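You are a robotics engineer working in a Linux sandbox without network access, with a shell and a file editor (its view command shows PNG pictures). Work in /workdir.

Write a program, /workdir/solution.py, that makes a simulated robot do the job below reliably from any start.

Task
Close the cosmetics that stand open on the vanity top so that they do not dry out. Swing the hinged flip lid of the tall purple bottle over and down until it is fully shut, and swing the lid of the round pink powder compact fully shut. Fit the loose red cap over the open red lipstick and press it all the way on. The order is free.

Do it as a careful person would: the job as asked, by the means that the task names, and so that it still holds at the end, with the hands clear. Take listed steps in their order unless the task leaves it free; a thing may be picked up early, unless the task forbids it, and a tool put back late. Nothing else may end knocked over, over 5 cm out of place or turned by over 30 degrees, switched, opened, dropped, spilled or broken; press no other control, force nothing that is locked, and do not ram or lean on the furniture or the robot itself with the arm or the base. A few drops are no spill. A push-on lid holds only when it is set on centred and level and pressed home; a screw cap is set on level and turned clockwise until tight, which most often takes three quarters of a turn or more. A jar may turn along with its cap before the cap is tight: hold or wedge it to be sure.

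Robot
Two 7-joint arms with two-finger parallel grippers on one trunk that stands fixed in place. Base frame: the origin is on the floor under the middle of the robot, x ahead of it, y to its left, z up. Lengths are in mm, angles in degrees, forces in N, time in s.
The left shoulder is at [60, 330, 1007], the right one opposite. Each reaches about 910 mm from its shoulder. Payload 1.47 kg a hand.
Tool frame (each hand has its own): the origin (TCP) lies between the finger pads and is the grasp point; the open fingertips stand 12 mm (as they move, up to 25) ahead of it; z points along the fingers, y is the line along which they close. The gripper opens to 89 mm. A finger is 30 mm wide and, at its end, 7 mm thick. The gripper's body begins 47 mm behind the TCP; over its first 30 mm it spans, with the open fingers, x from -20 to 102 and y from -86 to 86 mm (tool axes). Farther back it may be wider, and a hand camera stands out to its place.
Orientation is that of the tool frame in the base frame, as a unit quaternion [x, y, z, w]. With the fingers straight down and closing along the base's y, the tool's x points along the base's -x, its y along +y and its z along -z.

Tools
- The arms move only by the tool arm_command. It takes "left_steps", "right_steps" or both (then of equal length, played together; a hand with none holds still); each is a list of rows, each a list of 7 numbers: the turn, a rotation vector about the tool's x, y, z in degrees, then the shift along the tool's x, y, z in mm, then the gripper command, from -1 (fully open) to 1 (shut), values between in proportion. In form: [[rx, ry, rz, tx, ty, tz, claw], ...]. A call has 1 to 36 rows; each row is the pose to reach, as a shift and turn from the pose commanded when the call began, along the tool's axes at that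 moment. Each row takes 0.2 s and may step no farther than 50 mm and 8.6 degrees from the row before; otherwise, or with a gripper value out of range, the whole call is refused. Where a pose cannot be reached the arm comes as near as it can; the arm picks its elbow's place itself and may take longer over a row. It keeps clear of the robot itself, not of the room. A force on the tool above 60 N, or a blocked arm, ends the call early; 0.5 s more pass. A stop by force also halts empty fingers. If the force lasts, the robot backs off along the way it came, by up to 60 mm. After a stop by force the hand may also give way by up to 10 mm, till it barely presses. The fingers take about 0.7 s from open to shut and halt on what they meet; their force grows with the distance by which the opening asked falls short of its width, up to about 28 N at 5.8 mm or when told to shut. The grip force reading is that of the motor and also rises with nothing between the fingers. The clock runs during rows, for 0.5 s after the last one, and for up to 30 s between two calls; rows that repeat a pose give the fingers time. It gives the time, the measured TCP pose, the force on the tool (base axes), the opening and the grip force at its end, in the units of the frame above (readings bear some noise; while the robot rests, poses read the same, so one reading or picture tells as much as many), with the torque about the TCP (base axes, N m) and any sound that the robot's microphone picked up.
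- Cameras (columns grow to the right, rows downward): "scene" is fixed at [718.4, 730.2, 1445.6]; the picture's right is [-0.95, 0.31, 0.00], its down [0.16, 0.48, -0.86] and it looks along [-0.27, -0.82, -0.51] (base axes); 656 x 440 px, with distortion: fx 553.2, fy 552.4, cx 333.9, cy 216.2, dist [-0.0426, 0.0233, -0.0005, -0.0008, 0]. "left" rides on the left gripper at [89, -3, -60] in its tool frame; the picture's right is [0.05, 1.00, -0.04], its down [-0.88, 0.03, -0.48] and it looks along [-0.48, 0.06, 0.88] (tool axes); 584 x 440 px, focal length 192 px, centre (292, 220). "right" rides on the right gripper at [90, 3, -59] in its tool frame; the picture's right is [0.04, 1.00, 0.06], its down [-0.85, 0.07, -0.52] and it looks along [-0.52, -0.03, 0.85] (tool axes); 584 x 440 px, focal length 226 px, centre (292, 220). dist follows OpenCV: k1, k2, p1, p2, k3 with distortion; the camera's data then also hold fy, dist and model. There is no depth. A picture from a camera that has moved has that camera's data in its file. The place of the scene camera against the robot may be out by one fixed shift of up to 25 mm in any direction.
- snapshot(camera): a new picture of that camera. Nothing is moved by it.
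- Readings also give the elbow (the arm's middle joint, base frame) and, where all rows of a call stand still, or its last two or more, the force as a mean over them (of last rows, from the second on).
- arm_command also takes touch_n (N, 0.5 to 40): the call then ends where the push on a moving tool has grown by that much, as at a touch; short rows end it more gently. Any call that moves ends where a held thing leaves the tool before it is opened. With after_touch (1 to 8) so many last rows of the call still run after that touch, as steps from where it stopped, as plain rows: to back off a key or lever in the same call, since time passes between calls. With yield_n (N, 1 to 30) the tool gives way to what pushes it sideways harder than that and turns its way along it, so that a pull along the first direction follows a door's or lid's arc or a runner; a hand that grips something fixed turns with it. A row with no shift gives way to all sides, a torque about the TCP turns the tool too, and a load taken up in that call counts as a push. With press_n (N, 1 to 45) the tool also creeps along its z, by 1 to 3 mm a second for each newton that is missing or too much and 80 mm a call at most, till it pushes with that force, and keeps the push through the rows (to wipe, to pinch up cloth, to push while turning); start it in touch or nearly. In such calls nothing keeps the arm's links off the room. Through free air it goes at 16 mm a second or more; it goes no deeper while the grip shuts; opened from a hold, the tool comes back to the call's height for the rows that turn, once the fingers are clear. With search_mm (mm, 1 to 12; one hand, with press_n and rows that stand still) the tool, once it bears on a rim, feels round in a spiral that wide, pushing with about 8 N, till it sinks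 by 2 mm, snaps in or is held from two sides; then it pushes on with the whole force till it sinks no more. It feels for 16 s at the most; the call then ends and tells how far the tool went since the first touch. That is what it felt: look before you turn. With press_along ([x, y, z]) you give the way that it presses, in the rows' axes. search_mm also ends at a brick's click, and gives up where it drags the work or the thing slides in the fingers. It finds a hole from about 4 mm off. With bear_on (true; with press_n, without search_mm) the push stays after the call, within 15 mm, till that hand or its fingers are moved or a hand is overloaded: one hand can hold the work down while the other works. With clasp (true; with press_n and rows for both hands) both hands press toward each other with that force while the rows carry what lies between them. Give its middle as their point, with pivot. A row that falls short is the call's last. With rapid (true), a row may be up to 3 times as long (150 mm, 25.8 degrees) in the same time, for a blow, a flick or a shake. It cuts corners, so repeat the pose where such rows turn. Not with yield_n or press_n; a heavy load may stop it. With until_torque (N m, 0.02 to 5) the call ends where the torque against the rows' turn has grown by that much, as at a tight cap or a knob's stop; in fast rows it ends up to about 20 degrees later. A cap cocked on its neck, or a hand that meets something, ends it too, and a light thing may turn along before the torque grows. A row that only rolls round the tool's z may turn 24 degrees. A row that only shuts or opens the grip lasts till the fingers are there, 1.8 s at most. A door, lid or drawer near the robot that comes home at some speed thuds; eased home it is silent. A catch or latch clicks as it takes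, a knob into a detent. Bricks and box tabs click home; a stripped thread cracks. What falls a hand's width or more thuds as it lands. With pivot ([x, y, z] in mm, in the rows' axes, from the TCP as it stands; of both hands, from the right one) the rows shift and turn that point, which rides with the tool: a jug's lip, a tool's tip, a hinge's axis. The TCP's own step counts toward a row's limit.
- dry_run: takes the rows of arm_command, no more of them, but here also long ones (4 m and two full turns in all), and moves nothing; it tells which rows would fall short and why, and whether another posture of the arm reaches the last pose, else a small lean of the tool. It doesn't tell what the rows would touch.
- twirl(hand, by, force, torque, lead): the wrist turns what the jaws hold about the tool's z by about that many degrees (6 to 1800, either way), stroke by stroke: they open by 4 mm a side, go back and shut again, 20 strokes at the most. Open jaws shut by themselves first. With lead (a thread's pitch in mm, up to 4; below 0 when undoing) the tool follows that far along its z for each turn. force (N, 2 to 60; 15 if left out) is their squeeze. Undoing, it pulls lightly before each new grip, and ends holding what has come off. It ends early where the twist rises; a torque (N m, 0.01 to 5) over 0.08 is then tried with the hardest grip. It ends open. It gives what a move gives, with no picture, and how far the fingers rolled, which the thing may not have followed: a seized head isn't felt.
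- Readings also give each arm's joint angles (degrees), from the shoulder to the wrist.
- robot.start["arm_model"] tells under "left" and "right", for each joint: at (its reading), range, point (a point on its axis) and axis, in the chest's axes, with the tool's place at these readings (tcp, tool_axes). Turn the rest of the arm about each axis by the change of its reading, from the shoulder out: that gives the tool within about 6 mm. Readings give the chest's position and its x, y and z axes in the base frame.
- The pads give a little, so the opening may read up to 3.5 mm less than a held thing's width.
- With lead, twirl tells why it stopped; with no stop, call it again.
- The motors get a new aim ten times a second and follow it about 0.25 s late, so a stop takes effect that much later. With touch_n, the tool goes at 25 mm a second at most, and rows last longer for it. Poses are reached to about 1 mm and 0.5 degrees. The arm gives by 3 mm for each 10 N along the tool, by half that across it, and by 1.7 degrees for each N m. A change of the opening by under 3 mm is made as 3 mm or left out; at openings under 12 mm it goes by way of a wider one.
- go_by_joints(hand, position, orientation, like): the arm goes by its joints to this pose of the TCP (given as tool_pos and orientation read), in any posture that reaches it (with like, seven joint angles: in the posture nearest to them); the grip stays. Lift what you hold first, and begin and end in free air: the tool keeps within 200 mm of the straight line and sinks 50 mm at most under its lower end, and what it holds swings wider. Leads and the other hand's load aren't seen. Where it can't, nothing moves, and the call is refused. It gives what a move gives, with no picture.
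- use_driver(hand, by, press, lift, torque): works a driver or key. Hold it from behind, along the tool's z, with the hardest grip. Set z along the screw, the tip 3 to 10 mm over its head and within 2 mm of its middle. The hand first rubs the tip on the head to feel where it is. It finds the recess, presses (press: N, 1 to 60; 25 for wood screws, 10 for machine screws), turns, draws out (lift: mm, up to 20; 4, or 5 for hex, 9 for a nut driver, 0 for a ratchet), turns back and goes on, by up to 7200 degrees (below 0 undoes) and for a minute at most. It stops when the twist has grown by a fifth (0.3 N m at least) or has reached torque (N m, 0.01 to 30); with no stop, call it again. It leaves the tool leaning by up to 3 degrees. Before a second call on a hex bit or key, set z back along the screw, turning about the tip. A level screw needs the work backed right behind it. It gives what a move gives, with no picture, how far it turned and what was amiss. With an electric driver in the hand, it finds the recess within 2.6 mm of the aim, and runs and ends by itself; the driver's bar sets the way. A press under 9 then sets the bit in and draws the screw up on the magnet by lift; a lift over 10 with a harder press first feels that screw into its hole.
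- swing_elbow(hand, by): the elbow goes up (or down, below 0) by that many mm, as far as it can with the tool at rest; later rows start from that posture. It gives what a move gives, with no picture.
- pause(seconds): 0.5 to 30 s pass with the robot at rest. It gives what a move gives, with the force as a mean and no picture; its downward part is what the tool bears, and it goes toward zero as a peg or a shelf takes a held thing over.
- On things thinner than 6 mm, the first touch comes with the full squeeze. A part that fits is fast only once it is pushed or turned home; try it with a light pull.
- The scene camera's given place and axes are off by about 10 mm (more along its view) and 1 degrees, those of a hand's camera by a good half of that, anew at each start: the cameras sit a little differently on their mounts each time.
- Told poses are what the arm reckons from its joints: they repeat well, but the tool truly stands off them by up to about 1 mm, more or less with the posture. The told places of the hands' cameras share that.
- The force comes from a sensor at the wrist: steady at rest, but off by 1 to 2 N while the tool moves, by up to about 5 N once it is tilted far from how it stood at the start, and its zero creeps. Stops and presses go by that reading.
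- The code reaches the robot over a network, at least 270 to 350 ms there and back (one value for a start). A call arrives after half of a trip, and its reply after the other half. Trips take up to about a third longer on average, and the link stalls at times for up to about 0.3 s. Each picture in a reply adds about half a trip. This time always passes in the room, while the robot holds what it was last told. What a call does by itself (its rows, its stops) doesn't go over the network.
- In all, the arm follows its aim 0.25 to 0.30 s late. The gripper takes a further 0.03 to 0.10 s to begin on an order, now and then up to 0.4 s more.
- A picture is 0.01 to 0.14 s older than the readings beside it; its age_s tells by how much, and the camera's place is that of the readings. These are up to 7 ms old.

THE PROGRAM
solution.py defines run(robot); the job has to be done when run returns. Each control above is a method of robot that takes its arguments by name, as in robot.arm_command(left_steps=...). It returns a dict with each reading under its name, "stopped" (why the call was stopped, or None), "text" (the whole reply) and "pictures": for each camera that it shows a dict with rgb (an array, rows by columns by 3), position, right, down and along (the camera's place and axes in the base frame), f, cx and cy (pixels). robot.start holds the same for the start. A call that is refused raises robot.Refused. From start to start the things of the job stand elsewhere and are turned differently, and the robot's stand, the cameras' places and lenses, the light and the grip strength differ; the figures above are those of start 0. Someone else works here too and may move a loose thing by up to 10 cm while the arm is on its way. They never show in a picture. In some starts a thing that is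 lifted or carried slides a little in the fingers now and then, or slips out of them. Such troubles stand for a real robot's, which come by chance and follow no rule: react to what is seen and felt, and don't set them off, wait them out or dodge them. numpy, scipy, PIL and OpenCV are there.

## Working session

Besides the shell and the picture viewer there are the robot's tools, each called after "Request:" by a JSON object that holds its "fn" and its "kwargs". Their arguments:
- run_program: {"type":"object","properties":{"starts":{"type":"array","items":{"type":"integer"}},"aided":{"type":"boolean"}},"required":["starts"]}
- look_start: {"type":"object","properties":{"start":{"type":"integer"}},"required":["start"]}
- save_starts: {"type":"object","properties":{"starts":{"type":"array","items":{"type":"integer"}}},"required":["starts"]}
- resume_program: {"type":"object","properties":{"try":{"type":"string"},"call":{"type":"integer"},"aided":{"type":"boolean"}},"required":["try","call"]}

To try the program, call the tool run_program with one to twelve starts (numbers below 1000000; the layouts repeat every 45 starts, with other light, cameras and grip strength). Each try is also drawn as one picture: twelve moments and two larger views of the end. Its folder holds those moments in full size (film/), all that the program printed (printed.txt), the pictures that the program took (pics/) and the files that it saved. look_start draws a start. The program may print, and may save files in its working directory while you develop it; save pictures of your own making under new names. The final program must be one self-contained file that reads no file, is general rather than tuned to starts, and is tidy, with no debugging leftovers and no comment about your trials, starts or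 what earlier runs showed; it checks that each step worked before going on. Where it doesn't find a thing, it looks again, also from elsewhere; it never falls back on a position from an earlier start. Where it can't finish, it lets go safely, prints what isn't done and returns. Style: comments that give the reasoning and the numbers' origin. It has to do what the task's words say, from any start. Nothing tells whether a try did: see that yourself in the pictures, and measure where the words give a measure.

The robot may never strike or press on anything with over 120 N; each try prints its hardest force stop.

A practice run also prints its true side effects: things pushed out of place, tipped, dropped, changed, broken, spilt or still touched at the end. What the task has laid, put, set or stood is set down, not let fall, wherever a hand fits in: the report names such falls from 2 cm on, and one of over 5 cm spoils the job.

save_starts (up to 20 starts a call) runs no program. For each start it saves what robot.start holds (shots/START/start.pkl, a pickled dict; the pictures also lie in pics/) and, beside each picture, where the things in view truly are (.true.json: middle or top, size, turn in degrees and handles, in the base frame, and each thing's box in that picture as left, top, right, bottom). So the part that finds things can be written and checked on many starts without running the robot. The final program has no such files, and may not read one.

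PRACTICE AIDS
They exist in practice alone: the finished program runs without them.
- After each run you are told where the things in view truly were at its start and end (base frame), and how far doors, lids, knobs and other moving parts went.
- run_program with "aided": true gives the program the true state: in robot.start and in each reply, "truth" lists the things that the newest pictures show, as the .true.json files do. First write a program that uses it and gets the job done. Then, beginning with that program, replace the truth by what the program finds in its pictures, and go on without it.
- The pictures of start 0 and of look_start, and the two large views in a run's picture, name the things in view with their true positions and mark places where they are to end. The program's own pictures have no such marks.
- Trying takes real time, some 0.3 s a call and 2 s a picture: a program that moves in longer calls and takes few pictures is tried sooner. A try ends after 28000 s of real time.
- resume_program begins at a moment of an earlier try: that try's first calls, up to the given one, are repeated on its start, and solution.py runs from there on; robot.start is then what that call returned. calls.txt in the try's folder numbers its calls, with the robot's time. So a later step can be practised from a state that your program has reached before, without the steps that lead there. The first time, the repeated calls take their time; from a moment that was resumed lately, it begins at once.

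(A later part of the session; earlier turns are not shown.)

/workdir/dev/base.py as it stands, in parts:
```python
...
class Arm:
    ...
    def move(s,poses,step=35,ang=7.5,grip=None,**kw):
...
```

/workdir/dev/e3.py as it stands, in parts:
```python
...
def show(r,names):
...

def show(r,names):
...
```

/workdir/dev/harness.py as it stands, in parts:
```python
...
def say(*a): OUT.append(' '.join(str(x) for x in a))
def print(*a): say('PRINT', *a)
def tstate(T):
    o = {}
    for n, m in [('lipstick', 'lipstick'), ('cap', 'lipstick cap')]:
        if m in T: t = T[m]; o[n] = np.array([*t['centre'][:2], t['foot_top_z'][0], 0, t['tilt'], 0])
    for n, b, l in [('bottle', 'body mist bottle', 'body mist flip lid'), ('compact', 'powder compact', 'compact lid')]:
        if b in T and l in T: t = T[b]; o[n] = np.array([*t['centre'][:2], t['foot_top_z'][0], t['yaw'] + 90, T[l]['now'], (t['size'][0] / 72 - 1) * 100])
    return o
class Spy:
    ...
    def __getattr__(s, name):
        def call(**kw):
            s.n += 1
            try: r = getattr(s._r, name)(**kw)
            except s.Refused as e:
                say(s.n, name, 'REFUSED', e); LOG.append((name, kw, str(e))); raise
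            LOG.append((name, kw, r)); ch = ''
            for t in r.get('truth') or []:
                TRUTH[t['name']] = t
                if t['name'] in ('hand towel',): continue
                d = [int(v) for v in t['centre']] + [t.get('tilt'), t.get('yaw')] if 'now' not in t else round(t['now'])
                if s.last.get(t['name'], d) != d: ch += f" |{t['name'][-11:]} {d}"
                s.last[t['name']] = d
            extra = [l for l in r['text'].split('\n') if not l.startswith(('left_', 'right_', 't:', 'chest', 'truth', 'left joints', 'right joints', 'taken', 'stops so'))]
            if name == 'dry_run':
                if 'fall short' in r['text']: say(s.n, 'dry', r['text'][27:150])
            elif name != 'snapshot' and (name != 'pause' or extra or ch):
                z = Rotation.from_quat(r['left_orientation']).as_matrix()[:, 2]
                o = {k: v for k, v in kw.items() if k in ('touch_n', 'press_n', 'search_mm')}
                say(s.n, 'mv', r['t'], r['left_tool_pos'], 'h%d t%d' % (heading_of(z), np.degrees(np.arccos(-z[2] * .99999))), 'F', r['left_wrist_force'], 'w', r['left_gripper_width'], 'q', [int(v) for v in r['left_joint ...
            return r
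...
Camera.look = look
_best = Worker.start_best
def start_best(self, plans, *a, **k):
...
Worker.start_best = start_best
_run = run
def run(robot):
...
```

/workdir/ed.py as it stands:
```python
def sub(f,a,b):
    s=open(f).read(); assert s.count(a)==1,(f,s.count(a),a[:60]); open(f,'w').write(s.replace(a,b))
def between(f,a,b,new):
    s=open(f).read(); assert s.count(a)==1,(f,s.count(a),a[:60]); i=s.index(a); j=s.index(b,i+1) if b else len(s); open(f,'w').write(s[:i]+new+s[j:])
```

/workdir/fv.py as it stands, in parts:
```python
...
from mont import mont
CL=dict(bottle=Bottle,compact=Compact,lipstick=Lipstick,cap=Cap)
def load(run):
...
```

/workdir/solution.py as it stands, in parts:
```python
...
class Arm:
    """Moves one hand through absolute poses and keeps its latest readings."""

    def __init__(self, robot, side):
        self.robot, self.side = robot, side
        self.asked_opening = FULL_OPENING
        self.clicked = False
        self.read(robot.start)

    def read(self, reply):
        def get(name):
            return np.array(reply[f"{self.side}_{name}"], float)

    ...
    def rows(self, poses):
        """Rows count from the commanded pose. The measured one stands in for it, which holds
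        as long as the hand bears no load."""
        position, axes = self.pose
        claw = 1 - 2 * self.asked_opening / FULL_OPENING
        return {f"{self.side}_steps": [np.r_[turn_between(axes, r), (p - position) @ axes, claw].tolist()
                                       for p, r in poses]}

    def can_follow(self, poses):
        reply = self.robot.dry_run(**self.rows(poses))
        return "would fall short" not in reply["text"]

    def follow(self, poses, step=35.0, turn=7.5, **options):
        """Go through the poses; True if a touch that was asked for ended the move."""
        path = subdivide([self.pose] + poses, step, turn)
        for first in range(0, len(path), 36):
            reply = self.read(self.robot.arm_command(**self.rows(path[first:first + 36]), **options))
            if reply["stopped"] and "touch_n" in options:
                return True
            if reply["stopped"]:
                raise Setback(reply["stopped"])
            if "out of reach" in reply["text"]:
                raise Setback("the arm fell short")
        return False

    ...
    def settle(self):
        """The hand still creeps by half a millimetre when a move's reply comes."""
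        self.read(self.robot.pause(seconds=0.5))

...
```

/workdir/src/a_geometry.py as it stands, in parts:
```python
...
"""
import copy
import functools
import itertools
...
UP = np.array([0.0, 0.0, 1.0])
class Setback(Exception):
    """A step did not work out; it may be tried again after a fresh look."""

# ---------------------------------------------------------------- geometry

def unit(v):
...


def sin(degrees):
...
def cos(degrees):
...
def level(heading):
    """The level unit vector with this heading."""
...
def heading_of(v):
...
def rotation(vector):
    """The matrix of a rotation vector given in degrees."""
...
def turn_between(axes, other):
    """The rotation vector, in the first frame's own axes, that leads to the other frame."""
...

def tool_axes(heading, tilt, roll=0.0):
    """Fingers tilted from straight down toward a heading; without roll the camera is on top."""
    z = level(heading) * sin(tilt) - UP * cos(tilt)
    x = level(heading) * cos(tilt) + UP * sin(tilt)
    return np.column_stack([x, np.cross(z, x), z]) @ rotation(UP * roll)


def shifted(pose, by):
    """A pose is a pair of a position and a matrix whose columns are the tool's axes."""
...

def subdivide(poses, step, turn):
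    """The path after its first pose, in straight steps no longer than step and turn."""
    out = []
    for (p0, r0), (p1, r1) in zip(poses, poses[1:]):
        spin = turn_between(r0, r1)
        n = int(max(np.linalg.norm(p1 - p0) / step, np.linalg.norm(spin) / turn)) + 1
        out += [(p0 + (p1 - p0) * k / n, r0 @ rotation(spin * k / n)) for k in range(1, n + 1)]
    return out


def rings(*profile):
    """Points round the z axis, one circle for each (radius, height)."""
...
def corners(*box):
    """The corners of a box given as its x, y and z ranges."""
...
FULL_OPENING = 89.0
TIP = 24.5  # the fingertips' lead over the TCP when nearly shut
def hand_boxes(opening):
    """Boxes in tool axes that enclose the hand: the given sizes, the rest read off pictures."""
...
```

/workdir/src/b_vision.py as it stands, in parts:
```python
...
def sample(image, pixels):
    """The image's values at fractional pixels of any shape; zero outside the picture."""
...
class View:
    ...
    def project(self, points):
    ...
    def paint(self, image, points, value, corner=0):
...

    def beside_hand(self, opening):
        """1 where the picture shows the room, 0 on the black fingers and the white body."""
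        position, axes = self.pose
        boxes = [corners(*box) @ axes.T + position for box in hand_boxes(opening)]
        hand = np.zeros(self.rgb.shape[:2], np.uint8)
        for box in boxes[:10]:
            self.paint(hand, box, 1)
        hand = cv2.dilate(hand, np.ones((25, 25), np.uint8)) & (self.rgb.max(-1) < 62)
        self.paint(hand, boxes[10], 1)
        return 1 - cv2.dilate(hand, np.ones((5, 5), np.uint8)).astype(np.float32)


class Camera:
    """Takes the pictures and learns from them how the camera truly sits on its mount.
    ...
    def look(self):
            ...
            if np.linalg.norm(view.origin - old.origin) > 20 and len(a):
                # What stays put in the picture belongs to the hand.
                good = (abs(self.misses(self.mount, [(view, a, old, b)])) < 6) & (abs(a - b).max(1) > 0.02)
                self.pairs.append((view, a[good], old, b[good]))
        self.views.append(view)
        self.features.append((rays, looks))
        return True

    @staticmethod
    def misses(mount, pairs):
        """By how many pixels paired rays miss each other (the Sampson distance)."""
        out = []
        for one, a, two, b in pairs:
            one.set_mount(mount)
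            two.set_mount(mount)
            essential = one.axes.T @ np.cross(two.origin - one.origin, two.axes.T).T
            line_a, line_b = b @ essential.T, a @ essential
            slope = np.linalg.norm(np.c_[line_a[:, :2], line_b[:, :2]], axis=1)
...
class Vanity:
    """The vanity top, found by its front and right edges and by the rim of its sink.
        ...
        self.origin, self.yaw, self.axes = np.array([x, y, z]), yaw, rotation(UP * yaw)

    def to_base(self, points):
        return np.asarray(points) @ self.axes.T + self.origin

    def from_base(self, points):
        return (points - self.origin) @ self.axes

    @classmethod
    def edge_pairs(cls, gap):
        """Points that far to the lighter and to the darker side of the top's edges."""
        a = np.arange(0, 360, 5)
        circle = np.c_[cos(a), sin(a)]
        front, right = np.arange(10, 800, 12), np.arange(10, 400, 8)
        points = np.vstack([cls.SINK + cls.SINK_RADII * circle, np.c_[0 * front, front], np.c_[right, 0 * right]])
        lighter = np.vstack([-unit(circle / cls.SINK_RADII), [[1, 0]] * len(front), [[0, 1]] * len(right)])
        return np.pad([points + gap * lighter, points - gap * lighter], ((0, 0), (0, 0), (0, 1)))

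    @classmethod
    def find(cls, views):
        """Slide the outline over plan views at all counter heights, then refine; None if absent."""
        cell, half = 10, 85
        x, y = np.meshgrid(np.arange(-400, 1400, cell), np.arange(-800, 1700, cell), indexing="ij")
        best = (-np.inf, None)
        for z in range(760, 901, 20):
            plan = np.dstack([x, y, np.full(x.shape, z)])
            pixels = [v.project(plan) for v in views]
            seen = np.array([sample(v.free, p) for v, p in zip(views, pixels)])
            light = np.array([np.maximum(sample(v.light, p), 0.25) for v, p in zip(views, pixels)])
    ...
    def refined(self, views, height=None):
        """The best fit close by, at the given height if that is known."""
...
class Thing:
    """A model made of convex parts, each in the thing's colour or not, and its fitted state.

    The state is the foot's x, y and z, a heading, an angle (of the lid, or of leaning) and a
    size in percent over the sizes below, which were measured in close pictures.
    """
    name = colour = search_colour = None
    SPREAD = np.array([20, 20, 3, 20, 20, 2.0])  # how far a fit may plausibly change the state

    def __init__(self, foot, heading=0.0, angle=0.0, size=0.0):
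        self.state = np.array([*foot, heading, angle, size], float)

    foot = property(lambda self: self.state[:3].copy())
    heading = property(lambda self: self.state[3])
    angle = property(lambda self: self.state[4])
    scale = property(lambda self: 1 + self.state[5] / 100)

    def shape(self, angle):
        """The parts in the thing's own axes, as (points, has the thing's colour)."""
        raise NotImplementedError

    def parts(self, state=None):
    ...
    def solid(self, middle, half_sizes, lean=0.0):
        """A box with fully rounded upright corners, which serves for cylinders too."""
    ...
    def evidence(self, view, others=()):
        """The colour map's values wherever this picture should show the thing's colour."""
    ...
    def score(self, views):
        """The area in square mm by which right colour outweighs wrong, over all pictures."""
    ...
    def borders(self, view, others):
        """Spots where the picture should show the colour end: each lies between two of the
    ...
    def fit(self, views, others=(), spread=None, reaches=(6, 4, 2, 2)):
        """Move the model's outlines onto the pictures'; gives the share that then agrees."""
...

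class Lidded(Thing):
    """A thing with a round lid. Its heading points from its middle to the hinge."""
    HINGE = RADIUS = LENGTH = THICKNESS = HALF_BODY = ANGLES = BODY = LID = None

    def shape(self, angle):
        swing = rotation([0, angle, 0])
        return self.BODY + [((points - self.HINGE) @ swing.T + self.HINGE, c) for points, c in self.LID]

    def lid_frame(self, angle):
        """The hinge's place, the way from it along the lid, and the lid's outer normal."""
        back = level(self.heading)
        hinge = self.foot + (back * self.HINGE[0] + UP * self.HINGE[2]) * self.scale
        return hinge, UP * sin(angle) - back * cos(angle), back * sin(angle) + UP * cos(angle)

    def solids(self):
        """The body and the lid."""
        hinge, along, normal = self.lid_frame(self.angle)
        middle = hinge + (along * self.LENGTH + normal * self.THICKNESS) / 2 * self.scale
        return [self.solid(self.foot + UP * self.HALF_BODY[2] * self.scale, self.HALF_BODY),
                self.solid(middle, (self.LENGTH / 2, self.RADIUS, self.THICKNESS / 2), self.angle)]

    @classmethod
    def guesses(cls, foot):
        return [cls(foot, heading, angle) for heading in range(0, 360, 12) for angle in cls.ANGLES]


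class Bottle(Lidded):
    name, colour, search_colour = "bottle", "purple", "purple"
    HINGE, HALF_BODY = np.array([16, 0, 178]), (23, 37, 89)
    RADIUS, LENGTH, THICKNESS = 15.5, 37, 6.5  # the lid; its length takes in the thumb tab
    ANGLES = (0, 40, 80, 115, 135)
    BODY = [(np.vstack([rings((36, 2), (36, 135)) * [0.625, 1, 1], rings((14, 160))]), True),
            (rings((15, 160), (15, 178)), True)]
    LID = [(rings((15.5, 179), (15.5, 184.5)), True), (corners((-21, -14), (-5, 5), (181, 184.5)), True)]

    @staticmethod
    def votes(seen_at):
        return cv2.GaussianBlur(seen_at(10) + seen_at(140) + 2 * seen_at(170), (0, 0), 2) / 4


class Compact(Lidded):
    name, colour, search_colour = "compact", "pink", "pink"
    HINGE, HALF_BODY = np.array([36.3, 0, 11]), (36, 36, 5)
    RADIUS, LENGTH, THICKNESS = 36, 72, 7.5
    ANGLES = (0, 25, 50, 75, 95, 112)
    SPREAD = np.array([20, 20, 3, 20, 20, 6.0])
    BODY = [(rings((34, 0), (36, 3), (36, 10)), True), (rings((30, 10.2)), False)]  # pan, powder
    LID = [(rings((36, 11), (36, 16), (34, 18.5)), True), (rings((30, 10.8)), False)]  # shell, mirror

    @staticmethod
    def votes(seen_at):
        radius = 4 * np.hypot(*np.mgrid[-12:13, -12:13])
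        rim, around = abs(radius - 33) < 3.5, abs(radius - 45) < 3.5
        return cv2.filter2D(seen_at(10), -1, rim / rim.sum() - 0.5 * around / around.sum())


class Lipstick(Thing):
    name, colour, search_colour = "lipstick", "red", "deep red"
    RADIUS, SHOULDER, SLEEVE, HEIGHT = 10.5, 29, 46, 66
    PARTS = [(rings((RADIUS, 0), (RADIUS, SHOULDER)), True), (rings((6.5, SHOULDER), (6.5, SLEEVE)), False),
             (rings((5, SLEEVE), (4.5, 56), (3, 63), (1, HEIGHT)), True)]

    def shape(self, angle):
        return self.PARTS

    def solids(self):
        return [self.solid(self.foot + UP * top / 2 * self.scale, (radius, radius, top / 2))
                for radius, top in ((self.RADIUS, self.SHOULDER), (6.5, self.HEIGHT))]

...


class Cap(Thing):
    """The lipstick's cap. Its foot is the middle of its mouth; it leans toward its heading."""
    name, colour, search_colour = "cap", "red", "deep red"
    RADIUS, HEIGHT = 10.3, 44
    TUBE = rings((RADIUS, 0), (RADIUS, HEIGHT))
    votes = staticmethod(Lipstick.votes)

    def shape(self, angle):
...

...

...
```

View /workdir/v/log.png

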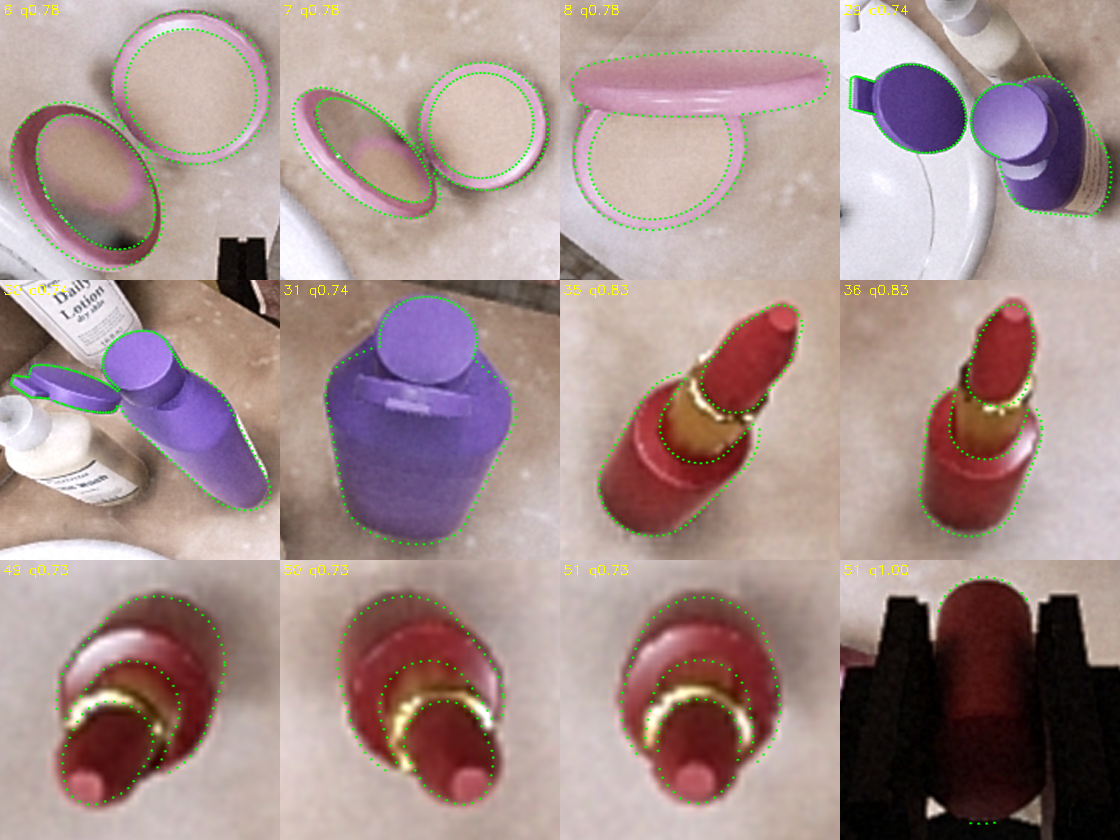

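```bash
cd /workdir && cp -r src src_old1 && cat > src/c_motion.py <<'E'
# ---------------------------------------------------------------- the arm

SHOULDER = np.array([60.0, 330.0, 1007.0])


class Arm:
    """Moves one hand through absolute poses and keeps its latest readings."""

    def __init__(self, robot, side):
        self.robot, self.side = robot, side
        self.asked_opening = FULL_OPENING
        self.clicked = False
        self.read(robot.start)

    def read(self, reply):
        def get(name):
            return np.array(reply[f"{self.side}_{name}"], float)

        self.pose = get("tool_pos"), Rotation.from_quat(get("orientation")).as_matrix()
        self.wrench = np.r_[get("wrist_force"), 1000 * get("torque")]
        self.opening, self.joints = float(get("gripper_width")), get("joint angles")
        self.clicked |= any(line.startswith("heard") and ("click" in line or "snap" in line)
                            for line in reply["text"].splitlines())
        return reply

    def rows(self, poses, commanded=None):
        """Rows count from the commanded pose; with no load, the measured one stands in for it."""
        position, axes = commanded or self.pose
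        claw = 1 - 2 * self.asked_opening / FULL_OPENING
        return {f"{self.side}_steps": [np.r_[turn_between(axes, r), (p - position) @ axes, claw].tolist()
                                       for p, r in poses]}

    def command(self, poses, commanded=None, **options):
        return self.read(self.robot.arm_command(**self.rows(poses, commanded), **options))

    def can_follow(self, poses):
        return "would fall short" not in self.robot.dry_run(**self.rows(poses))["text"]

    def follow(self, poses, step=35.0, **options):
        """Go through the poses; True if a touch that was asked for ended the move."""
        path = subdivide([self.pose] + poses, step, 7.5)
        for first in range(0, len(path), 36):
            reply = self.command(path[first:first + 36], **options)
            if reply["stopped"] and "as was asked" in reply["stopped"]:
                return True
            if reply["stopped"]:
                raise Setback(reply["stopped"])
        if np.linalg.norm(self.pose[0] - path[-1][0]) > 8:
            raise Setback("the arm fell short")
        return False

    def feel_down(self, pose):
        """Creep toward the pose until something bears the hand; False if nothing does. The force
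        reading wanders in motion, so a touch counts only when it recurs at the same height."""
        last = np.inf
        while self.follow([pose], step=2, touch_n=2.5):
            if self.pose[0][2] > last - 1:
                return True
            last = self.pose[0][2]
        return False

    def go_by_joints(self, pose, like):
        self.read(self.robot.go_by_joints(hand=self.side, position=pose[0].tolist(), like=like.tolist(),
                                          orientation=Rotation.from_matrix(pose[1]).as_quat().tolist()))

    def settle(self):
        """The hand still creeps by half a millimetre when a move's reply comes."""
        self.read(self.robot.pause(seconds=0.5))

    def set_opening(self, opening):
        if opening != self.asked_opening:
            self.asked_opening = opening
            self.command([self.pose])

    def press(self, limit, travel=8):
        """From a touch, press down harder by stages until a click, the limit of force or that
        of travel; then take the load off. Gives the last load read, as force and torque.

        The arm is a soft, skew spring of about 1 N/mm: aimed straight down it would wander off
        sideways and tip the work over. So each stage aims along the give that the last one showed.
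        """
        touch, rest = self.pose, self.wrench
        aim, borne = touch, 0
        give = np.array([0, 0, 0, 0, 0, -0.7])  # turn and shift for each newton

        def loaded(force):
            return np.r_[touch[0][:2], self.pose[0][2]] + give[3:] * force, touch[1] @ rotation(give[:3] * force)

        for force in np.linspace(7, limit, round(limit / 7)):
            if np.linalg.norm(give[3:]) * force < 33:
                poses, borne = [loaded((borne + force) / 2), loaded(force)], force
            else:
                # An arm left 40 mm short of its aim counts as blocked, so deeper pushes are brief.
                poses = [loaded(borne + (force - borne) * share) for share in (0, 0.5, 1, 1, 1, 0.5, 0)]
            aim = self.pose if self.command(poses, aim)["stopped"] else poses[-1]
            load = self.wrench - rest
            if self.clicked or touch[0][2] - self.pose[0][2] > travel:
                break
            if load[2] > 0.4 * borne:
                give = np.r_[turn_between(self.pose[1], aim[1]), aim[0] - self.pose[0]] / load[2]
        self.command(subdivide([aim, loaded(0)], 8, 4), aim)
        return load


class Chain:
    """The left arm's kinematics, worked out for many postures at once."""

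    def __init__(self, start):
        model, chest = start["arm_model"]["left"], np.array(start["chest axes"])
        self.at, self.limits = np.array(model["at"]), np.array(model["range"]).T
        self.points = np.array([*model["point"], model["tcp"]]) @ chest + start["chest position"]
        self.axes = unit(np.array(model["axis"]) @ chest)
        self.tool = Rotation.from_matrix((np.array(model["tool_axes"]) @ chest).T).as_matrix()

    def place(self, joints):
        """The joints' points followed by the TCP, the joints' axes, and the tool's axes."""
        turns = Rotation.from_rotvec(((joints - self.at)[..., None] * self.axes).reshape(-1, 3), degrees=True)
        frames = np.stack(list(itertools.accumulate(turns.as_matrix().reshape(-1, 7, 3, 3).swapaxes(0, 1), np.matmul)))
        links = np.einsum("jnab,jb->nja", frames, np.diff(self.points, axis=0))
        points = self.points[0] + np.pad(links, ((0, 0), (1, 0), (0, 0))).cumsum(1)
        return points, np.einsum("jnab,jb->nja", frames, self.axes), frames[-1] @ self.tool

    def toward(self, joints, poses, steps):
        """Bring each posture to its pose by the least joint motion, which is what the robot does."""
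        positions, axes = stacked(poses)
        for _ in range(steps):
            points, spins, tool = self.place(joints)
            # Lengths count in units of 300 mm, about a link, to weigh as much as radians.
            miss = np.c_[(positions - points[:, -1]) / 300,
                         Rotation.from_matrix(axes @ tool.swapaxes(1, 2)).as_rotvec()]
            effect = np.dstack([np.cross(spins, points[:, -1:] - points[:, :-1]) / 300, spins])
            damped = effect.swapaxes(1, 2) @ effect + 1e-3 * np.eye(6)
            change = np.degrees(effect @ np.linalg.solve(damped, miss[..., None]))[..., 0]
            joints = joints + change / np.maximum(abs(change).max(1, keepdims=True) / 20, 1)
        return joints

    def natural(self, poses):
        """Postures for the poses, come to from facing them with the elbow up."""
        return self.toward(np.array([[-heading_of(p - SHOULDER), -10, 0, 100, 0, 60, 0] for p, _ in poses]), poses, 16)

    def along(self, joints, path):
        """The postures that the arm passes through when it follows a finely divided path."""
        postures = itertools.accumulate(path, lambda last, pose: self.toward(last, [pose], 2), initial=joints[None])
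        return np.vstack(list(postures)[1:])

    def strain(self, joints, poses):
        """Below 0 when easy. Over 1 when the pose is missed, the arm (649 mm from shoulder to
        wrist) all but straight, a joint within 5 degrees of its end or the wrist about to flip."""
        points = self.place(joints)[0]
        return np.max([np.linalg.norm(points[:, -1] - stacked(poses)[0], axis=1) - 1,
                       (np.linalg.norm(points[:, 5] - points[:, 0], axis=1) - 590) / 50,
                       (30 - abs(np.clip(joints, *self.limits)[:, None] - self.limits).min((1, 2))) / 25,
                       (abs(joints[:, 4]) - 60) / 60], axis=0)

    def room(self, joints, solids):
        """The distance from the solids of forearm and wrist, taken as a string of 55 mm balls."""
        points, spins, tool = self.place(joints)
        elbow, wrist, tcp = points[:, 3], points[:, 5], points[:, 7]
        balls = [elbow + (wrist - elbow) * share for share in np.linspace(0, 1, 8)]
        balls += [wrist + spins[:, 5] * aside for aside in (-35, 35)]
        balls += [tcp - tool[:, :, 2] * behind for behind in (150, 190, 230, 260)]
        return distances(np.stack(balls, 1), solids).min(1) - 55


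# ---------------------------------------------------------------- keeping clear

def surface_points(box, spacing):
    ticks = [np.linspace(low, high, int((high - low) / spacing) + 2) for low, high in box]
    grid = np.array(list(itertools.product(*ticks)))
    return grid[((grid == grid.min(0)) | (grid == grid.max(0))).any(1)]


@functools.lru_cache(maxsize=None)
def hand_points(opening):
    return np.vstack([surface_points(box, 14) for box in hand_boxes(opening)])


def distances(points, solids):
    """Each point's distance from the nearest solid; 0 inside one."""
    flat = points.reshape(-1, 3).T.astype(np.float32)
    least = np.inf
    for middle, frame, half_sizes, rounding in solids:
        local = frame.T.astype(np.float32) @ flat - (middle @ frame).astype(np.float32)[:, None]
        x, y, z = np.maximum(abs(local) - np.float32(half_sizes - [rounding, rounding, 0])[:, None], 0)
        least = np.minimum(least, np.maximum(np.sqrt(x * x + y * y) - float(rounding), 0) ** 2 + z * z)
    return np.sqrt(least).reshape(points.shape[:-1])


def hand_room(poses, solids, opening, load=()):
    """For each pose, the distance from the solids of the hand and of the points it carries."""
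    positions, axes = stacked(poses)
    local = np.vstack([hand_points(round(opening)), *load])
    return distances(local @ axes.swapaxes(1, 2) + positions[:, None], solids).min(1)


E
python3 - <<'E'
from ed import *
f='src/a_geometry.py'
sub(f,'''def subdivide(''','''def stacked(poses):
    return np.array([p for p, _ in poses]), np.array([r for _, r in poses])


def subdivide(''')
sub(f,'''# ---------------------------------------------------------------- geometry''','''class Moved(Setback):
    """A picture does not show a thing where it was."""


# ---------------------------------------------------------------- geometry''')
sub(f,"import copy\n","import collections\nimport copy\n")
f='src/b_vision.py'
sub(f,"SPREAD = np.array([20, 20, 3, 20, 20, 2.0])","SPREAD = np.array([10, 10, 2, 15, 15, 0.5])")
sub(f,"SPREAD = np.array([20, 20, 3, 20, 20, 6.0])","SPREAD = np.array([10, 10, 2, 15, 15, 3.0])")
between(f,'''    HINGE, HALF_BODY = np.array([16, 0, 178])''','''
    @staticmethod''','''    HINGE, HALF_BODY = np.array([16.5, 0, 178]), (23, 37, 89)
    RADIUS, LENGTH, THICKNESS = 16.2, 37, 6.8  # the lid; its length takes in the thumb tab
    PUSH_AT = 30.5  # from the hinge: the root of the tab, which is still above the bottle's foot
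    ANGLES = (0, 40, 80, 115, 135)
    BODY = [(np.vstack([rings((36, 2), (36, 137), (26.5, 155)) * [0.625, 1, 1], rings((13, 160))]), True),
            (rings((RADIUS, 161), (RADIUS, 178)), True)]
    LID = [(rings((RADIUS, 178.6), (RADIUS, 184.8)), True), (corners((-21, -14), (-5, 5), (181, 184.8)), True)]
''')
between(f,'''    HINGE, HALF_BODY = np.array([36.3, 0, 11])''','''    ANGLES = (0, 25''','''    HINGE, HALF_BODY = np.array([36.2, 0, 10.3]), (36, 36, 5)
    RADIUS, LENGTH, THICKNESS = 36, 72, 7.5
    PUSH_AT = 63  # from the hinge: as far out as the fingertips surely stay on the lid
''')
between(f,'''    BODY = [(rings((34, 0), (36, 3)''','''
    @staticmethod''','''    BODY = [(rings((34, 0), (36, 3), (36, 8.5), (34, 10)), True), (rings((29.3, 10.2)), False)]  # pan, powder
    LID = [(rings((34, 10.4), (36, 12), (36, 14.5), (34, 17.6)), True), (rings((30, 10.2)), False)]  # shell, mirror
''')
between(f,'''    RADIUS, SHOULDER, SLEEVE, HEIGHT''','''
    def shape''','''    RADIUS, SEAT, RIM, HEIGHT = 10.1, 29, 45.5, 66  # the cap's seat, the gold sleeve's rim, the tip
    PARTS = [(rings((RADIUS, 0), (RADIUS, SEAT)), True), (rings((6, SEAT), (6, RIM)), False),
             (rings((5.5, RIM), (4.5, 58), (2.8, 63), (1.5, HEIGHT)), True)]
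''')
sub(f,"((self.RADIUS, self.SHOULDER), (6.5, self.HEIGHT))","((self.RADIUS, self.SEAT), (7, self.HEIGHT))")
sub(f,"RADIUS, HEIGHT = 10.3, 44","RADIUS, HEIGHT = 10.3, 43")
sub(f,"HALF_BODY = ANGLES","HALF_BODY = PUSH_AT = ANGLES")
sub(f,'''        hand = cv2.dilate(hand, np.ones((25, 25), np.uint8)) & (self.rgb.max(-1) < 62)
''','''        # A cap in the hand's shadow is as dark as the fingers, but still red.
        red, green, blue = np.moveaxis(cv2.blur(self.rgb, (3, 3)), -1, 0)
        hand = cv2.dilate(hand, np.ones((25, 25), np.uint8)) & (np.maximum(red, blue) < 62) & (red < 1.6 * green + 8)
''')
s=open(f).read().rstrip('\n')+'''


class Capped(Thing):
    """The lipstick with its cap on. In place of an angle it has the gap left under the cap."""
    name, colour, search_colour = "capped lipstick", "red", "deep red"
    gap = Thing.angle

    def shape(self, gap):
        return [Lipstick.PARTS[0], (Cap.TUBE + UP * (Lipstick.SEAT + gap), True)]

    @property
    def top(self):
        return self.foot + UP * (Lipstick.SEAT + self.gap + Cap.HEIGHT)

    def solids(self):
        return [self.solid((self.foot + self.top) / 2, (Cap.RADIUS, Cap.RADIUS, (self.top - self.foot)[2] / 2))]

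    @classmethod
    def guesses(cls, foot):
        return [cls(foot, angle=gap) for gap in (0, Lipstick.RIM - Lipstick.SEAT)]


'''
open(f,'w').write(s)
between(f,'''    @classmethod
    def candidates(''','''

class Lidded''','''    @classmethod
    def spots(cls, views, vanity, count):
        """The spots of the top above which the pictures show most of this colour."""
        x, y = np.meshgrid(np.arange(0, vanity.DEPTH - 30, 4), np.arange(0, vanity.WIDTH, 4))
        feet = vanity.to_base(np.dstack([x, y, 0 * x]))
        votes = cls.votes(lambda height: sum(
            sample(np.maximum(v.colours[cls.search_colour], 0) * v.free, v.project(feet + UP * height)) for v in views))
        out = []
        while len(out) < count and votes.max() > 0.2 * len(views):
            out.append(feet.reshape(-1, 3)[votes.argmax()])
            votes[np.linalg.norm(feet - out[-1], axis=2) < 22] = 0
        return out
''')
E
cat > src/d_worker.py <<'E'
# ---------------------------------------------------------------- looking and getting about

Plan = collections.namedtuple("Plan", "cost poses note", defaults=[None])


def recognise(views, vanity):
    """The things that the pictures show on the vanity, by name."""
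    found = {}
    for kinds, count in (((Bottle,), 2), ((Compact,), 2), ((Lipstick, Cap, Capped), 4)):
        ranked = []
        for foot, kind in itertools.product(kinds[0].spots(views, vanity, count), kinds):
            thing = max(kind.guesses(foot), key=lambda guess: guess.score(views))
            agreement = thing.fit(views, list(found.values()))
            if agreement > 0.45:
                ranked.append((agreement * thing.score(views), thing))
        for merit, thing in sorted(ranked, key=lambda pair: -pair[0]):
            taken = any(distances(thing.solids()[0][0], other.solids()) < 8 for other in found.values())
            if merit > 0 and not taken and not found.keys() & {thing.name, *thing.rules_out}:
                found[thing.name] = thing
    return found


class Worker:
    """Knows where things stand and takes the left hand among them."""

    def __init__(self, robot):
        self.robot = robot
        self.arm, self.chain = Arm(robot, "left"), Chain(robot.start)
        self.camera = Camera(self.arm)
        self.ahead = heading_of(self.arm.pose[0] - SHOULDER)  # the hand starts out toward the work
        self.vanity = None
        self.things = {}
        self.load = []  # points of what the hand holds, in tool axes
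        self.wary = True  # whether one picture is enough to call a thing moved

    def others(self, *these):
        return [thing for thing in self.things.values() if thing not in these]

    def solids(self, *without):
        return self.vanity.solids() + [s for thing in self.others(*without) for s in thing.solids()]

    def lookout(self, radius=470, swing=0, turn=0, tilt=40):
        """A pose 240 mm above the shoulder, which is higher than all that stands on a vanity."""
        return SHOULDER + level(self.ahead + swing) * radius + UP * 240, tool_axes(self.ahead + turn, tilt)

    def unwind(self):
        """Go to the lookout in the natural posture, however the joints were wound up."""
        self.arm.go_by_joints(self.lookout(), self.chain.natural([self.lookout()])[0])

    def find_vanity(self):
        """Swing the idle arm aside, and look round from above until the vanity is made out."""
        idle = Arm(self.robot, "right")
        idle.settle()
        idle.follow([(np.array([330.0, -470.0, 1290.0]), tool_axes(120, 0))], step=45)
        raised = [(np.r_[self.arm.pose[0][:2], 1280], self.arm.pose[1])]
        if self.arm.can_follow(raised):
            self.arm.follow(raised)
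        self.unwind()
        views = []
        for place in ((), (540, 12, -30, 40), (520, -12, 15, 25), (430, 25, 25, 30), (430, -25, -25, 30)):
            if self.arm.can_follow([self.lookout(*place)]):
                self.arm.follow([self.lookout(*place)])
                views.append(self.camera.look())
                self.vanity = Vanity.find(views) if len(views) >= 3 else None
                if self.vanity:
                    return
        raise Setback("the vanity was not found")

    def rated(self, plans, solids, opening, least=4.0):
        """The workable plans, those first that are roomy, in easy reach and kind to the wrist."""
        costs, rooms = np.zeros(len(plans)), np.full(len(plans), 30.0)
        alive, joints = np.arange(len(plans)), self.chain.natural([plan.poses[0] for plan in plans])
        count = len(plans[0].poses)
        for k in sorted({1 % count, *np.linspace(0, count - 1, 8).round().astype(int)}):
            poses = [plans[i].poses[k] for i in alive]
            joints = self.chain.toward(joints, poses, 5)
            strain = self.chain.strain(joints, poses)
            room = np.minimum(self.chain.room(joints, solids), hand_room(poses, solids, opening, self.load))
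            costs[alive] = np.maximum(costs[alive], np.maximum(strain, 0) ** 2 + (joints[:, 6] / 120) ** 2)
            rooms[alive] = np.minimum(rooms[alive], room)
            good = (strain <= 1) & (room >= least)
            alive, joints = alive[good], joints[good]
            if not good.any():
                return []
        plans = [plans[i]._replace(cost=plans[i].cost + costs[i] + 30 / rooms[i]) for i in alive]
        return sorted(plans, key=lambda plan: plan.cost)

    def route(self, poses):
        """The shortest of some simple ways to the first pose that is clear and leaves the arm
        able to follow the other poses; None if there is none."""
        start, goal, solids = self.arm.pose, poses[0], self.solids()
        hub = self.vanity.to_base([100, 230, 300])

        def ways_out(pose):
            over = UP * max(hub[2] - pose[0][2], 0)
            back = -unit(pose[1][:, 2] * [1, 1, 0] + 1e-6)
            return [[]] + [[shifted(pose, by)] for by in (
                UP * 60, UP * 60 + back * 60, UP * 70 + back * 150, over, over + back * 100)]

        def length(way):
            return np.linalg.norm(np.diff(stacked([start] + way)[0], axis=0), axis=1).sum()

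        def roomy(path, room):
            # Keep 25 mm off, or as much of that as can be gained since leaving a tight spot.
            gone = np.linalg.norm(stacked(path)[0][:, None] - [start[0], goal[0]], axis=2)
            return (room >= np.minimum((room[[0, -1]] - 2 + 0.1 * gone).min(1), 25)).all()

        middles = [[], [(hub, tool_axes(heading_of(hub - SHOULDER), 25))]]
        ways = [a + m + b + [goal] for a in ways_out(start) for m in middles for b in ways_out(goal)]
        failures = collections.Counter()
        for way in sorted(ways, key=length):
            # If the arm can't follow a few ways of one kind, it won't follow their likes either.
            kind = any(position is hub for position, _ in way)
            path = [start] + subdivide([start] + way, 15, 6)
            if failures[kind] >= 3 or not roomy(path, hand_room(path, solids, self.arm.opening, self.load)):
                continue
            whole = path + subdivide(poses, 15, 6)
            joints = self.chain.along(self.arm.joints, whole)
            strain, room = self.chain.strain(joints, whole), self.chain.room(joints, solids)
            if (strain.max() <= max(strain[0], 1) + 0.06 and room.min() >= min(room[0] - 1, 3)
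                    and roomy(path, room[:len(path)]) and self.arm.can_follow(way + poses[1::3] + poses[-1:])):
                return way
            failures[kind] += 1
        return None

    def start_best(self, plans, solids, opening, least=4.0):
        """Go to the first pose of the best plan that there is a way to, and give that plan."""
        if opening < self.arm.asked_opening:
            self.arm.set_opening(opening)
        for plan in self.rated(plans, solids, opening, least)[:20]:
            way = self.route(plan.poses)
            if way:
                self.arm.follow([pose for pose in way for _ in range(2)])  # a repeat keeps the corner
                return plan
        raise Setback("there is no clear way for the hand")

    def withdraw(self):
        """Leave the work for the lookout."""
        self.start_best([Plan(0, [self.lookout()])], self.solids(), self.arm.opening + 1)

    def look_from(self, target, offset):
        """Take a picture of the target from an offset (outward, left, up), or from as near
        to that as the hand fits in."""
        ahead = heading_of(target - SHOULDER)
        view = self.camera.views[0]
        lens = (view.origin - view.pose[0]) @ view.pose[1]
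        # The picture is free of the fingers round a spot 10 degrees above its middle.
        sight = view.pose[1].T @ view.axes @ [0, -sin(10), cos(10)]
        plans = []
        for outward, higher in ((0, 0), (-20, 40), (40, 30), (-50, 90), (80, 70), (0, 120), (-100, 160), (-180, 160)):
            eye = target + rotation(UP * ahead) @ (np.array(offset) + [outward, 0, higher])
            for turn, tilt in itertools.product(range(-60, 61, 20), range(-5, 76, 10)):
                axes = tool_axes(ahead + turn, tilt)
                aside = np.degrees(np.linalg.norm(unit(target - eye) - axes @ sight))
                if aside < 28:
                    plans.append(Plan(np.hypot(outward, higher) / 40 + (aside / 25) ** 2, [(eye - axes @ lens, axes)]))
        self.start_best(plans, self.solids(), 0, least=25)
        view = self.camera.look()
        for points in self.load:
            view.hide(points @ view.pose[1].T + view.pose[0])
        return view

    def survey(self):
        """Find all the things afresh; looks from more places while one of them is missing."""
        rounds = (([170, 150, 0], [(-130, -20, 350), (-10, 130, 350), (20, -30, 370)]),
                  ([130, 120, 0], [(-60, 60, 330), (-170, 90, 330), (-70, -60, 340)]),
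                  ([200, 350, 0], [(-130, -60, 400), (-60, 120, 400), (0, -40, 420)]))
        found = {}
        for target, offsets in rounds:
            views = [self.look_from(self.vanity.to_base(target), offset) for offset in offsets]
            found = {**recognise(views, self.vanity), **found}
            if len(found) + len(self.load) + (Capped.name in found) >= 4:
                break
        self.things = found
        standing = [thing.foot[2] for thing in found.values() if thing.name != Cap.name]
        if standing:
            self.vanity = self.vanity.refined(views, np.median(standing))

    def thing(self, kind):
        if kind.name not in self.things:
            raise Setback(f"the {kind.name} was not found")
        return self.things[kind.name]

    def check_places(self, view):
        """Someone else works here: a thing is gone if its outline holds mostly other colours."""
        for thing in self.things.values():
            seen = thing.evidence(view, self.others(thing))
            if self.wary and len(seen) > 100 and seen.mean() < -0.3:
                raise Moved(f"the {thing.name} has moved")

    def inspect(self, thing, height, offsets):
        """Refit a thing to close pictures, taken from these offsets to a point above its foot."""
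        views = []
        for offset in offsets:
            views.append(self.look_from(thing.foot + UP * height, offset))
            self.check_places(views[-1])
        if thing.fit(views, self.others(thing), reaches=(10, 6, 3, 2, 2)) < 0.5 and self.wary:
            raise Moved(f"the {thing.name} has moved")
        return views

    def confirm(self, thing):
        """Look once more just before touching a thing."""
        view = self.camera.look()
        self.check_places(view)
        twin, others = copy.deepcopy(thing), self.others(thing)
        if self.wary and len(thing.borders(view, others)[0]) > 30:
            agreement = twin.fit([view], others, [10, 10, 0, 0, 0, 0], reaches=(10, 5, 2))
            if agreement < 0.35 or np.linalg.norm(twin.foot - thing.foot) > 3.5:
                raise Moved(f"the {thing.name} has moved")
        return view


E
rm src/d_job.py; cat > src/e_job.py <<'E'
# ---------------------------------------------------------------- the two lids

FINGERTIPS = surface_points(((-15, 15), (-7, 7), (-14, TIP)), 2)  # the shut fingers, in tool axes
# A catch takes up to 42 N at the lid's very edge, so up to 50 N where the fingers bear; the
# robot stops at 60 N.
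FIRM = 56


def fingertips_at(point, axes):
    """The pose that puts the lowest edge of the shut fingers at the point."""
    points = FINGERTIPS @ axes.T
    return point - points[points[:, 2] < points[:, 2].min() + 0.1].mean(0), axes


def pushing_pose(thing, angle, axes):
    """The pose in which the shut fingers just touch the outside of a lid at this angle."""
    hinge, along, normal = thing.lid_frame(angle)
    position = fingertips_at(along * thing.PUSH_AT * thing.scale, axes)[0]
    points = (FINGERTIPS @ axes.T + position) / thing.scale
    out, across, off = (points @ np.c_[along, np.cross(along, normal), normal]).T
    on_lid = (np.hypot(out - thing.RADIUS, across) < thing.RADIUS) | (
        (abs(across) < 5) & (out > 0) & (out < thing.LENGTH))
    return hinge + position + normal * (thing.THICKNESS - off[on_lid].min()) * thing.scale, axes


def press_home(arm, pose):
    """Feel down toward the pose that the hand has on the shut thing, press, and lift off.

    It has caught if it clicked, or if it stays down: a catch holds a lid up by about 3 mm.
    """
    caught = arm.feel_down(shifted(pose, -UP * 9))
    if caught:
        before = arm.pose[0][2]
        arm.press(FIRM)
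        if not arm.clicked:
            arm.follow([shifted(arm.pose, UP * 6)], step=3)
            caught = arm.feel_down(shifted(pose, -UP * 9)) and arm.pose[0][2] < before - 2.5
    arm.follow([shifted(arm.pose, UP * 35)], step=7)
    return caught


def push_shut(worker, thing):
    """Push a lid along its arc with the shut fingers and press it into its catch."""
    ahead = heading_of(thing.foot - SHOULDER)
    # The arc ends at 12 degrees, above the catch. It starts 12 mm off the lid: level with
    # it while it leans back, else along its normal.
    angles = np.linspace(max(thing.angle, 12), 12, int(abs(thing.angle) / 6) + 2)
    off = 12 * thing.lid_frame(min(angles[0], 90))[2]
    plans = []
    for turn, tilt in itertools.product(range(-75, 76, 15), range(15, 66, 10)):
        arc = [pushing_pose(thing, angle, tool_axes(ahead + turn, tilt)) for angle in angles]
        # A lid that leans back is lifted best by the fingers' flat side, square to it.
        askew = cos(ahead + turn - thing.heading) ** 2 if thing.angle > 90 else 0
        plans.append(Plan(2 * askew, [shifted(arc[0], off + UP * 30), shifted(arc[0], off)] + arc))
    poses = worker.start_best(plans, worker.solids(thing), 0).poses
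    worker.confirm(thing)
    worker.arm.clicked = False
    worker.arm.follow(poses[1:], step=8)
    thing.state[4] = 0
    if not press_home(worker.arm, pushing_pose(thing, 0, poses[0][1])):
        raise Setback(f"the {thing.name}'s lid did not catch")


def swing_by_pinch(worker, compact):
    """Take the compact's lid between the fingers and turn it most of the way down.

    Its hinge is stiffer than its grip on the marble, so a push on the upright lid would
    only slide it away. A held lid presses the pan onto the top instead.
    """
    arm, radius = worker.arm, compact.RADIUS * compact.scale

    def pinch(angle, slant, side, back=0):
        hinge, along, normal = compact.lid_frame(angle)
        z = np.cross(along, normal) * sin(slant) - along * cos(slant)
        middle = hinge + along * radius + normal * compact.THICKNESS / 2
        # The fingertips go 18 mm in over the lid's rim.
        return middle - z * (radius - 18 + TIP + back), np.c_[np.cross(side * normal, z), side * normal, z]

    plans = []
    for slant, side, end in itertools.product(range(-60, 61, 10), (1, -1), (42, 50, 58, 66)):
        arc = [pinch(angle, slant, side) for angle in np.linspace(compact.angle, end, 14)]
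        plans.append(Plan(((end - 42) / 14) ** 2,
                          [pinch(compact.angle, slant, side, 40), *arc, pinch(end, slant, side, 35)], end))
    _, poses, end = worker.start_best(plans, worker.solids(compact) + compact.solids()[:1], 30)
    arm.set_opening(30)
    worker.confirm(compact)
    arm.follow(poses[1:2], step=10)
    try:
        arm.set_opening(0)
        if abs(arm.opening - compact.THICKNESS) > 4.5:
            raise Setback("the fingers missed the compact's lid")
        arm.follow(poses[2:-1])
        compact.state[4] = end
    finally:
        arm.set_opening(20)
        arm.follow([shifted(arm.pose, -35 * arm.pose[1][:, 2])], step=10)


def close_compact(worker):
    compact = worker.thing(Compact)
    worker.inspect(compact, 25, [(10, -70, 170), (-90, 0, 160), (0, 90, 160)])
    if compact.angle > 68:
        swing_by_pinch(worker, compact)
    push_shut(worker, compact)


def close_bottle(worker):
    bottle = worker.thing(Bottle)
    worker.inspect(bottle, 170, [(-20, -70, 150), (-120, 0, 110), (-20, 100, 130)])
    push_shut(worker, bottle)


# ---------------------------------------------------------------- the lipstick

def holding_pose(mouth, axes):
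    """The pads' middle, 12 mm ahead of the TCP, holds the cap 30 mm above its mouth."""
    return mouth + UP * 30 - axes[:, 2] * 12, axes


def upright_plans(foot, heights, tilts):
    """Plans to bring the cap's mouth through these heights above a spot."""
    ahead = heading_of(foot - SHOULDER)
    return [Plan(0, [holding_pose(foot + UP * height, tool_axes(ahead + turn, tilt)) for height in heights], tilt)
            for turn, tilt in itertools.product(range(-100, 101, 10), tilts)]


def pick_cap(worker, cap, lipstick, views):
    arm = worker.arm
    later = worker.rated(upright_plans(lipstick.foot, (80, 29), range(10, 71, 5)), worker.solids(cap, lipstick), 34)
    costs = {plan.note: plan.cost for plan in reversed(later)}
    if not costs:
        raise Setback("the hand does not fit in over the lipstick")
    plans = [plan._replace(cost=costs[plan.note]) for plan in upright_plans(cap.foot, (45, 20, 0), costs)]
    _, poses, worker.tilt = worker.start_best(plans, worker.solids(cap), 38)
    arm.set_opening(38)
    cap.fit(views + [worker.confirm(cap)], worker.others(cap), [5, 5, 2, 0, 0, 0])
    arm.follow([holding_pose(cap.foot, poses[0][1])], step=10)
    worker.confirm(cap)
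    arm.set_opening(0)
    if not 16 < arm.opening < 24:
        arm.set_opening(38)
        raise Setback("the fingers missed the cap")
    del worker.things[cap.name]
    worker.mouth = (cap.foot - arm.pose[0]) @ arm.pose[1] * [1, 0, 1]
    worker.load = [(cap.parts()[0][0] - arm.pose[0]) @ arm.pose[1]]
    worker.camera.look()
    arm.follow([shifted(arm.pose, UP * 45)], step=12)


def fit_cap(worker, lipstick):
    arm = worker.arm
    poses = worker.start_best(upright_plans(lipstick.foot, (80, 29), [worker.tilt]), worker.solids(lipstick), 34).poses
    axes, aim = poses[0][1], lipstick.foot
    worker.camera.look()

    def at(height):
        return aim + UP * height - axes @ worker.mouth, axes

    def mouth():
        return arm.pose[0] + arm.pose[1] @ worker.mouth

    arm.clicked = False
    for height in (74, 68, 60):
        if arm.follow([at(height)], step=3, touch_n=3):
            raise Setback("the cap met the lipstick's tip")
    for _ in range(12):
        for height in (53, 50):
            arm.follow([at(height)], step=3)
        arm.feel_down(at(22))
        first = mouth()
        if first[2] - aim[2] < 39:
            break
        load = arm.press(14, travel=3)
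        if first[2] - mouth()[2] > 3:
            aim[:2] = first[:2]
            arm.feel_down(at(22))
            break
        twist = load[3:] - np.cross(mouth() - arm.pose[0], load[:3])
        print("peck", first - lipstick.foot, np.cross(UP, twist) / load[2], load[:3])
        aim[:2] = (first + 0.7 * unit(np.cross(UP, twist)))[:2]
        arm.follow([shifted(arm.pose, UP * 10)], step=5)
    else:
        raise Setback("the cap did not go over the sleeve")
    print("seat", mouth() - lipstick.foot, arm.clicked)
    load = arm.press(49)
    print("home", mouth() - lipstick.foot, arm.clicked, load[:3])
    arm.set_opening(34)
    worker.load = []
    del worker.things[lipstick.name]
    worker.things[Capped.name] = Capped(aim)
    arm.follow([shifted(arm.pose, UP * 50)], step=12)


def cap_lipstick(worker):
    cap, lipstick = worker.thing(Cap), worker.thing(Lipstick)
    worker.inspect(lipstick, 30, [(-80, -30, 150), (-20, 80, 150)])
    views = worker.inspect(cap, 20, [(-20, 80, 150), (-80, -30, 150)])
    pick_cap(worker, cap, lipstick, views)
    fit_cap(worker, lipstick)


def run(robot):
    worker = Worker(robot)
    worker.find_vanity()
    worker.survey()
    for step in (close_compact, close_bottle, cap_lipstick):
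        for attempt in range(2):
            try:
                step(worker)
                break
            except Setback as trouble:
                print("setback:", trouble)
                worker.survey()
    worker.survey()
    print({n: round(t.angle, 1) for n, t in worker.things.items()})
    worker.withdraw()
E
python3 - <<'E'
from ed import *
f='src/b_vision.py'
sub(f,'''    name = colour = search_colour = None
''','''    name = colour = search_colour = None
    rules_out = ()  # things that can't be there as well as this one
''')
sub(f,'''"lipstick", "red", "deep red"
''','''"lipstick", "red", "deep red"
    rules_out = ("capped lipstick",)
''')
sub(f,'''"cap", "red", "deep red"
''','''"cap", "red", "deep red"
    rules_out = ("capped lipstick",)
''')
sub(f,'''"capped lipstick", "red", "deep red"
''','''"capped lipstick", "red", "deep red"
    rules_out = ("lipstick", "cap")
''')
sub(f,'''    votes = staticmethod(Lipstick.votes)
''','')
sub(f,'''    def beside_hand(''','''    def hide(self, points):
        """Leave a solid, with a margin, out of what the picture is taken to show."""
        mask = np.zeros(self.free.shape, np.uint8)
        self.paint(mask, points, 1)
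        self.free = self.free * (1 - cv2.dilate(mask, np.ones((15, 15), np.uint8)))

    def beside_hand(''')
f='dev/harness.py'
between(f,'_best = Worker.start_best','_run = run','''_rated = Worker.rated
def rated(self, plans, *a, **k):
    r = _rated(self, plans, *a, **k); who = sys._getframe(1).f_code.co_name
    if who == 'start_best': who = sys._getframe(3).f_code.co_name
    if who != 'look_from' or len(r) < 3: say(' plans', who, np.array([p.cost for p in r[:3]]), len(r), 'mount', self.camera.mount)
    self._r = r
    return r
Worker.rated = rated
_best = Worker.start_best
def start_best(self, plans, *a, **k):
    who = sys._getframe(1).f_code.co_name; t0 = time.process_time()
    r = _best(self, plans, *a, **k); rank = [p is r for p in self._r].index(True)
    z = r.poses[0][1][:, 2]
    if who != 'look_from' or rank or r.cost > 3.5: say(' chose', who, rank, round(r.cost, 1), r.note if np.isscalar(r.note) else '', 'h%d t%d' % (heading_of(z), np.degrees(np.arccos(-z[2] * .99999))), self.arm.joints.round().astype(int), 'cpu %.1f' % (time.process_time() - t0))
    return r
Worker.start_best = start_best
''')
sub(f,"o = {k: v for k, v in kw.items() if k in ('touch_n', 'press_n', 'search_mm')}","o = ' '.join(k for k in kw if k in ('touch_n', 'press_n', 'search_mm')) + ('press' if sys._getframe(2).f_code.co_name == 'press' else '')")
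sub(f,"extra = [l for l in","extra = [l.replace('the force on the tool changed by as much as was asked', 'TOUCH').split('; the commanded')[0].replace(' (left hand)', '') for l in")
sub(f,"[('lipstick', 'lipstick'), ('cap'","[('lipstick', 'lipstick'), ('capped lipstick', 'lipstick'), ('cap'")
sub('fv.py',"cap=Cap)","cap=Cap);CL['capped lipstick']=Capped")
E
sh build.sh harness
```

```text
(no output)
```

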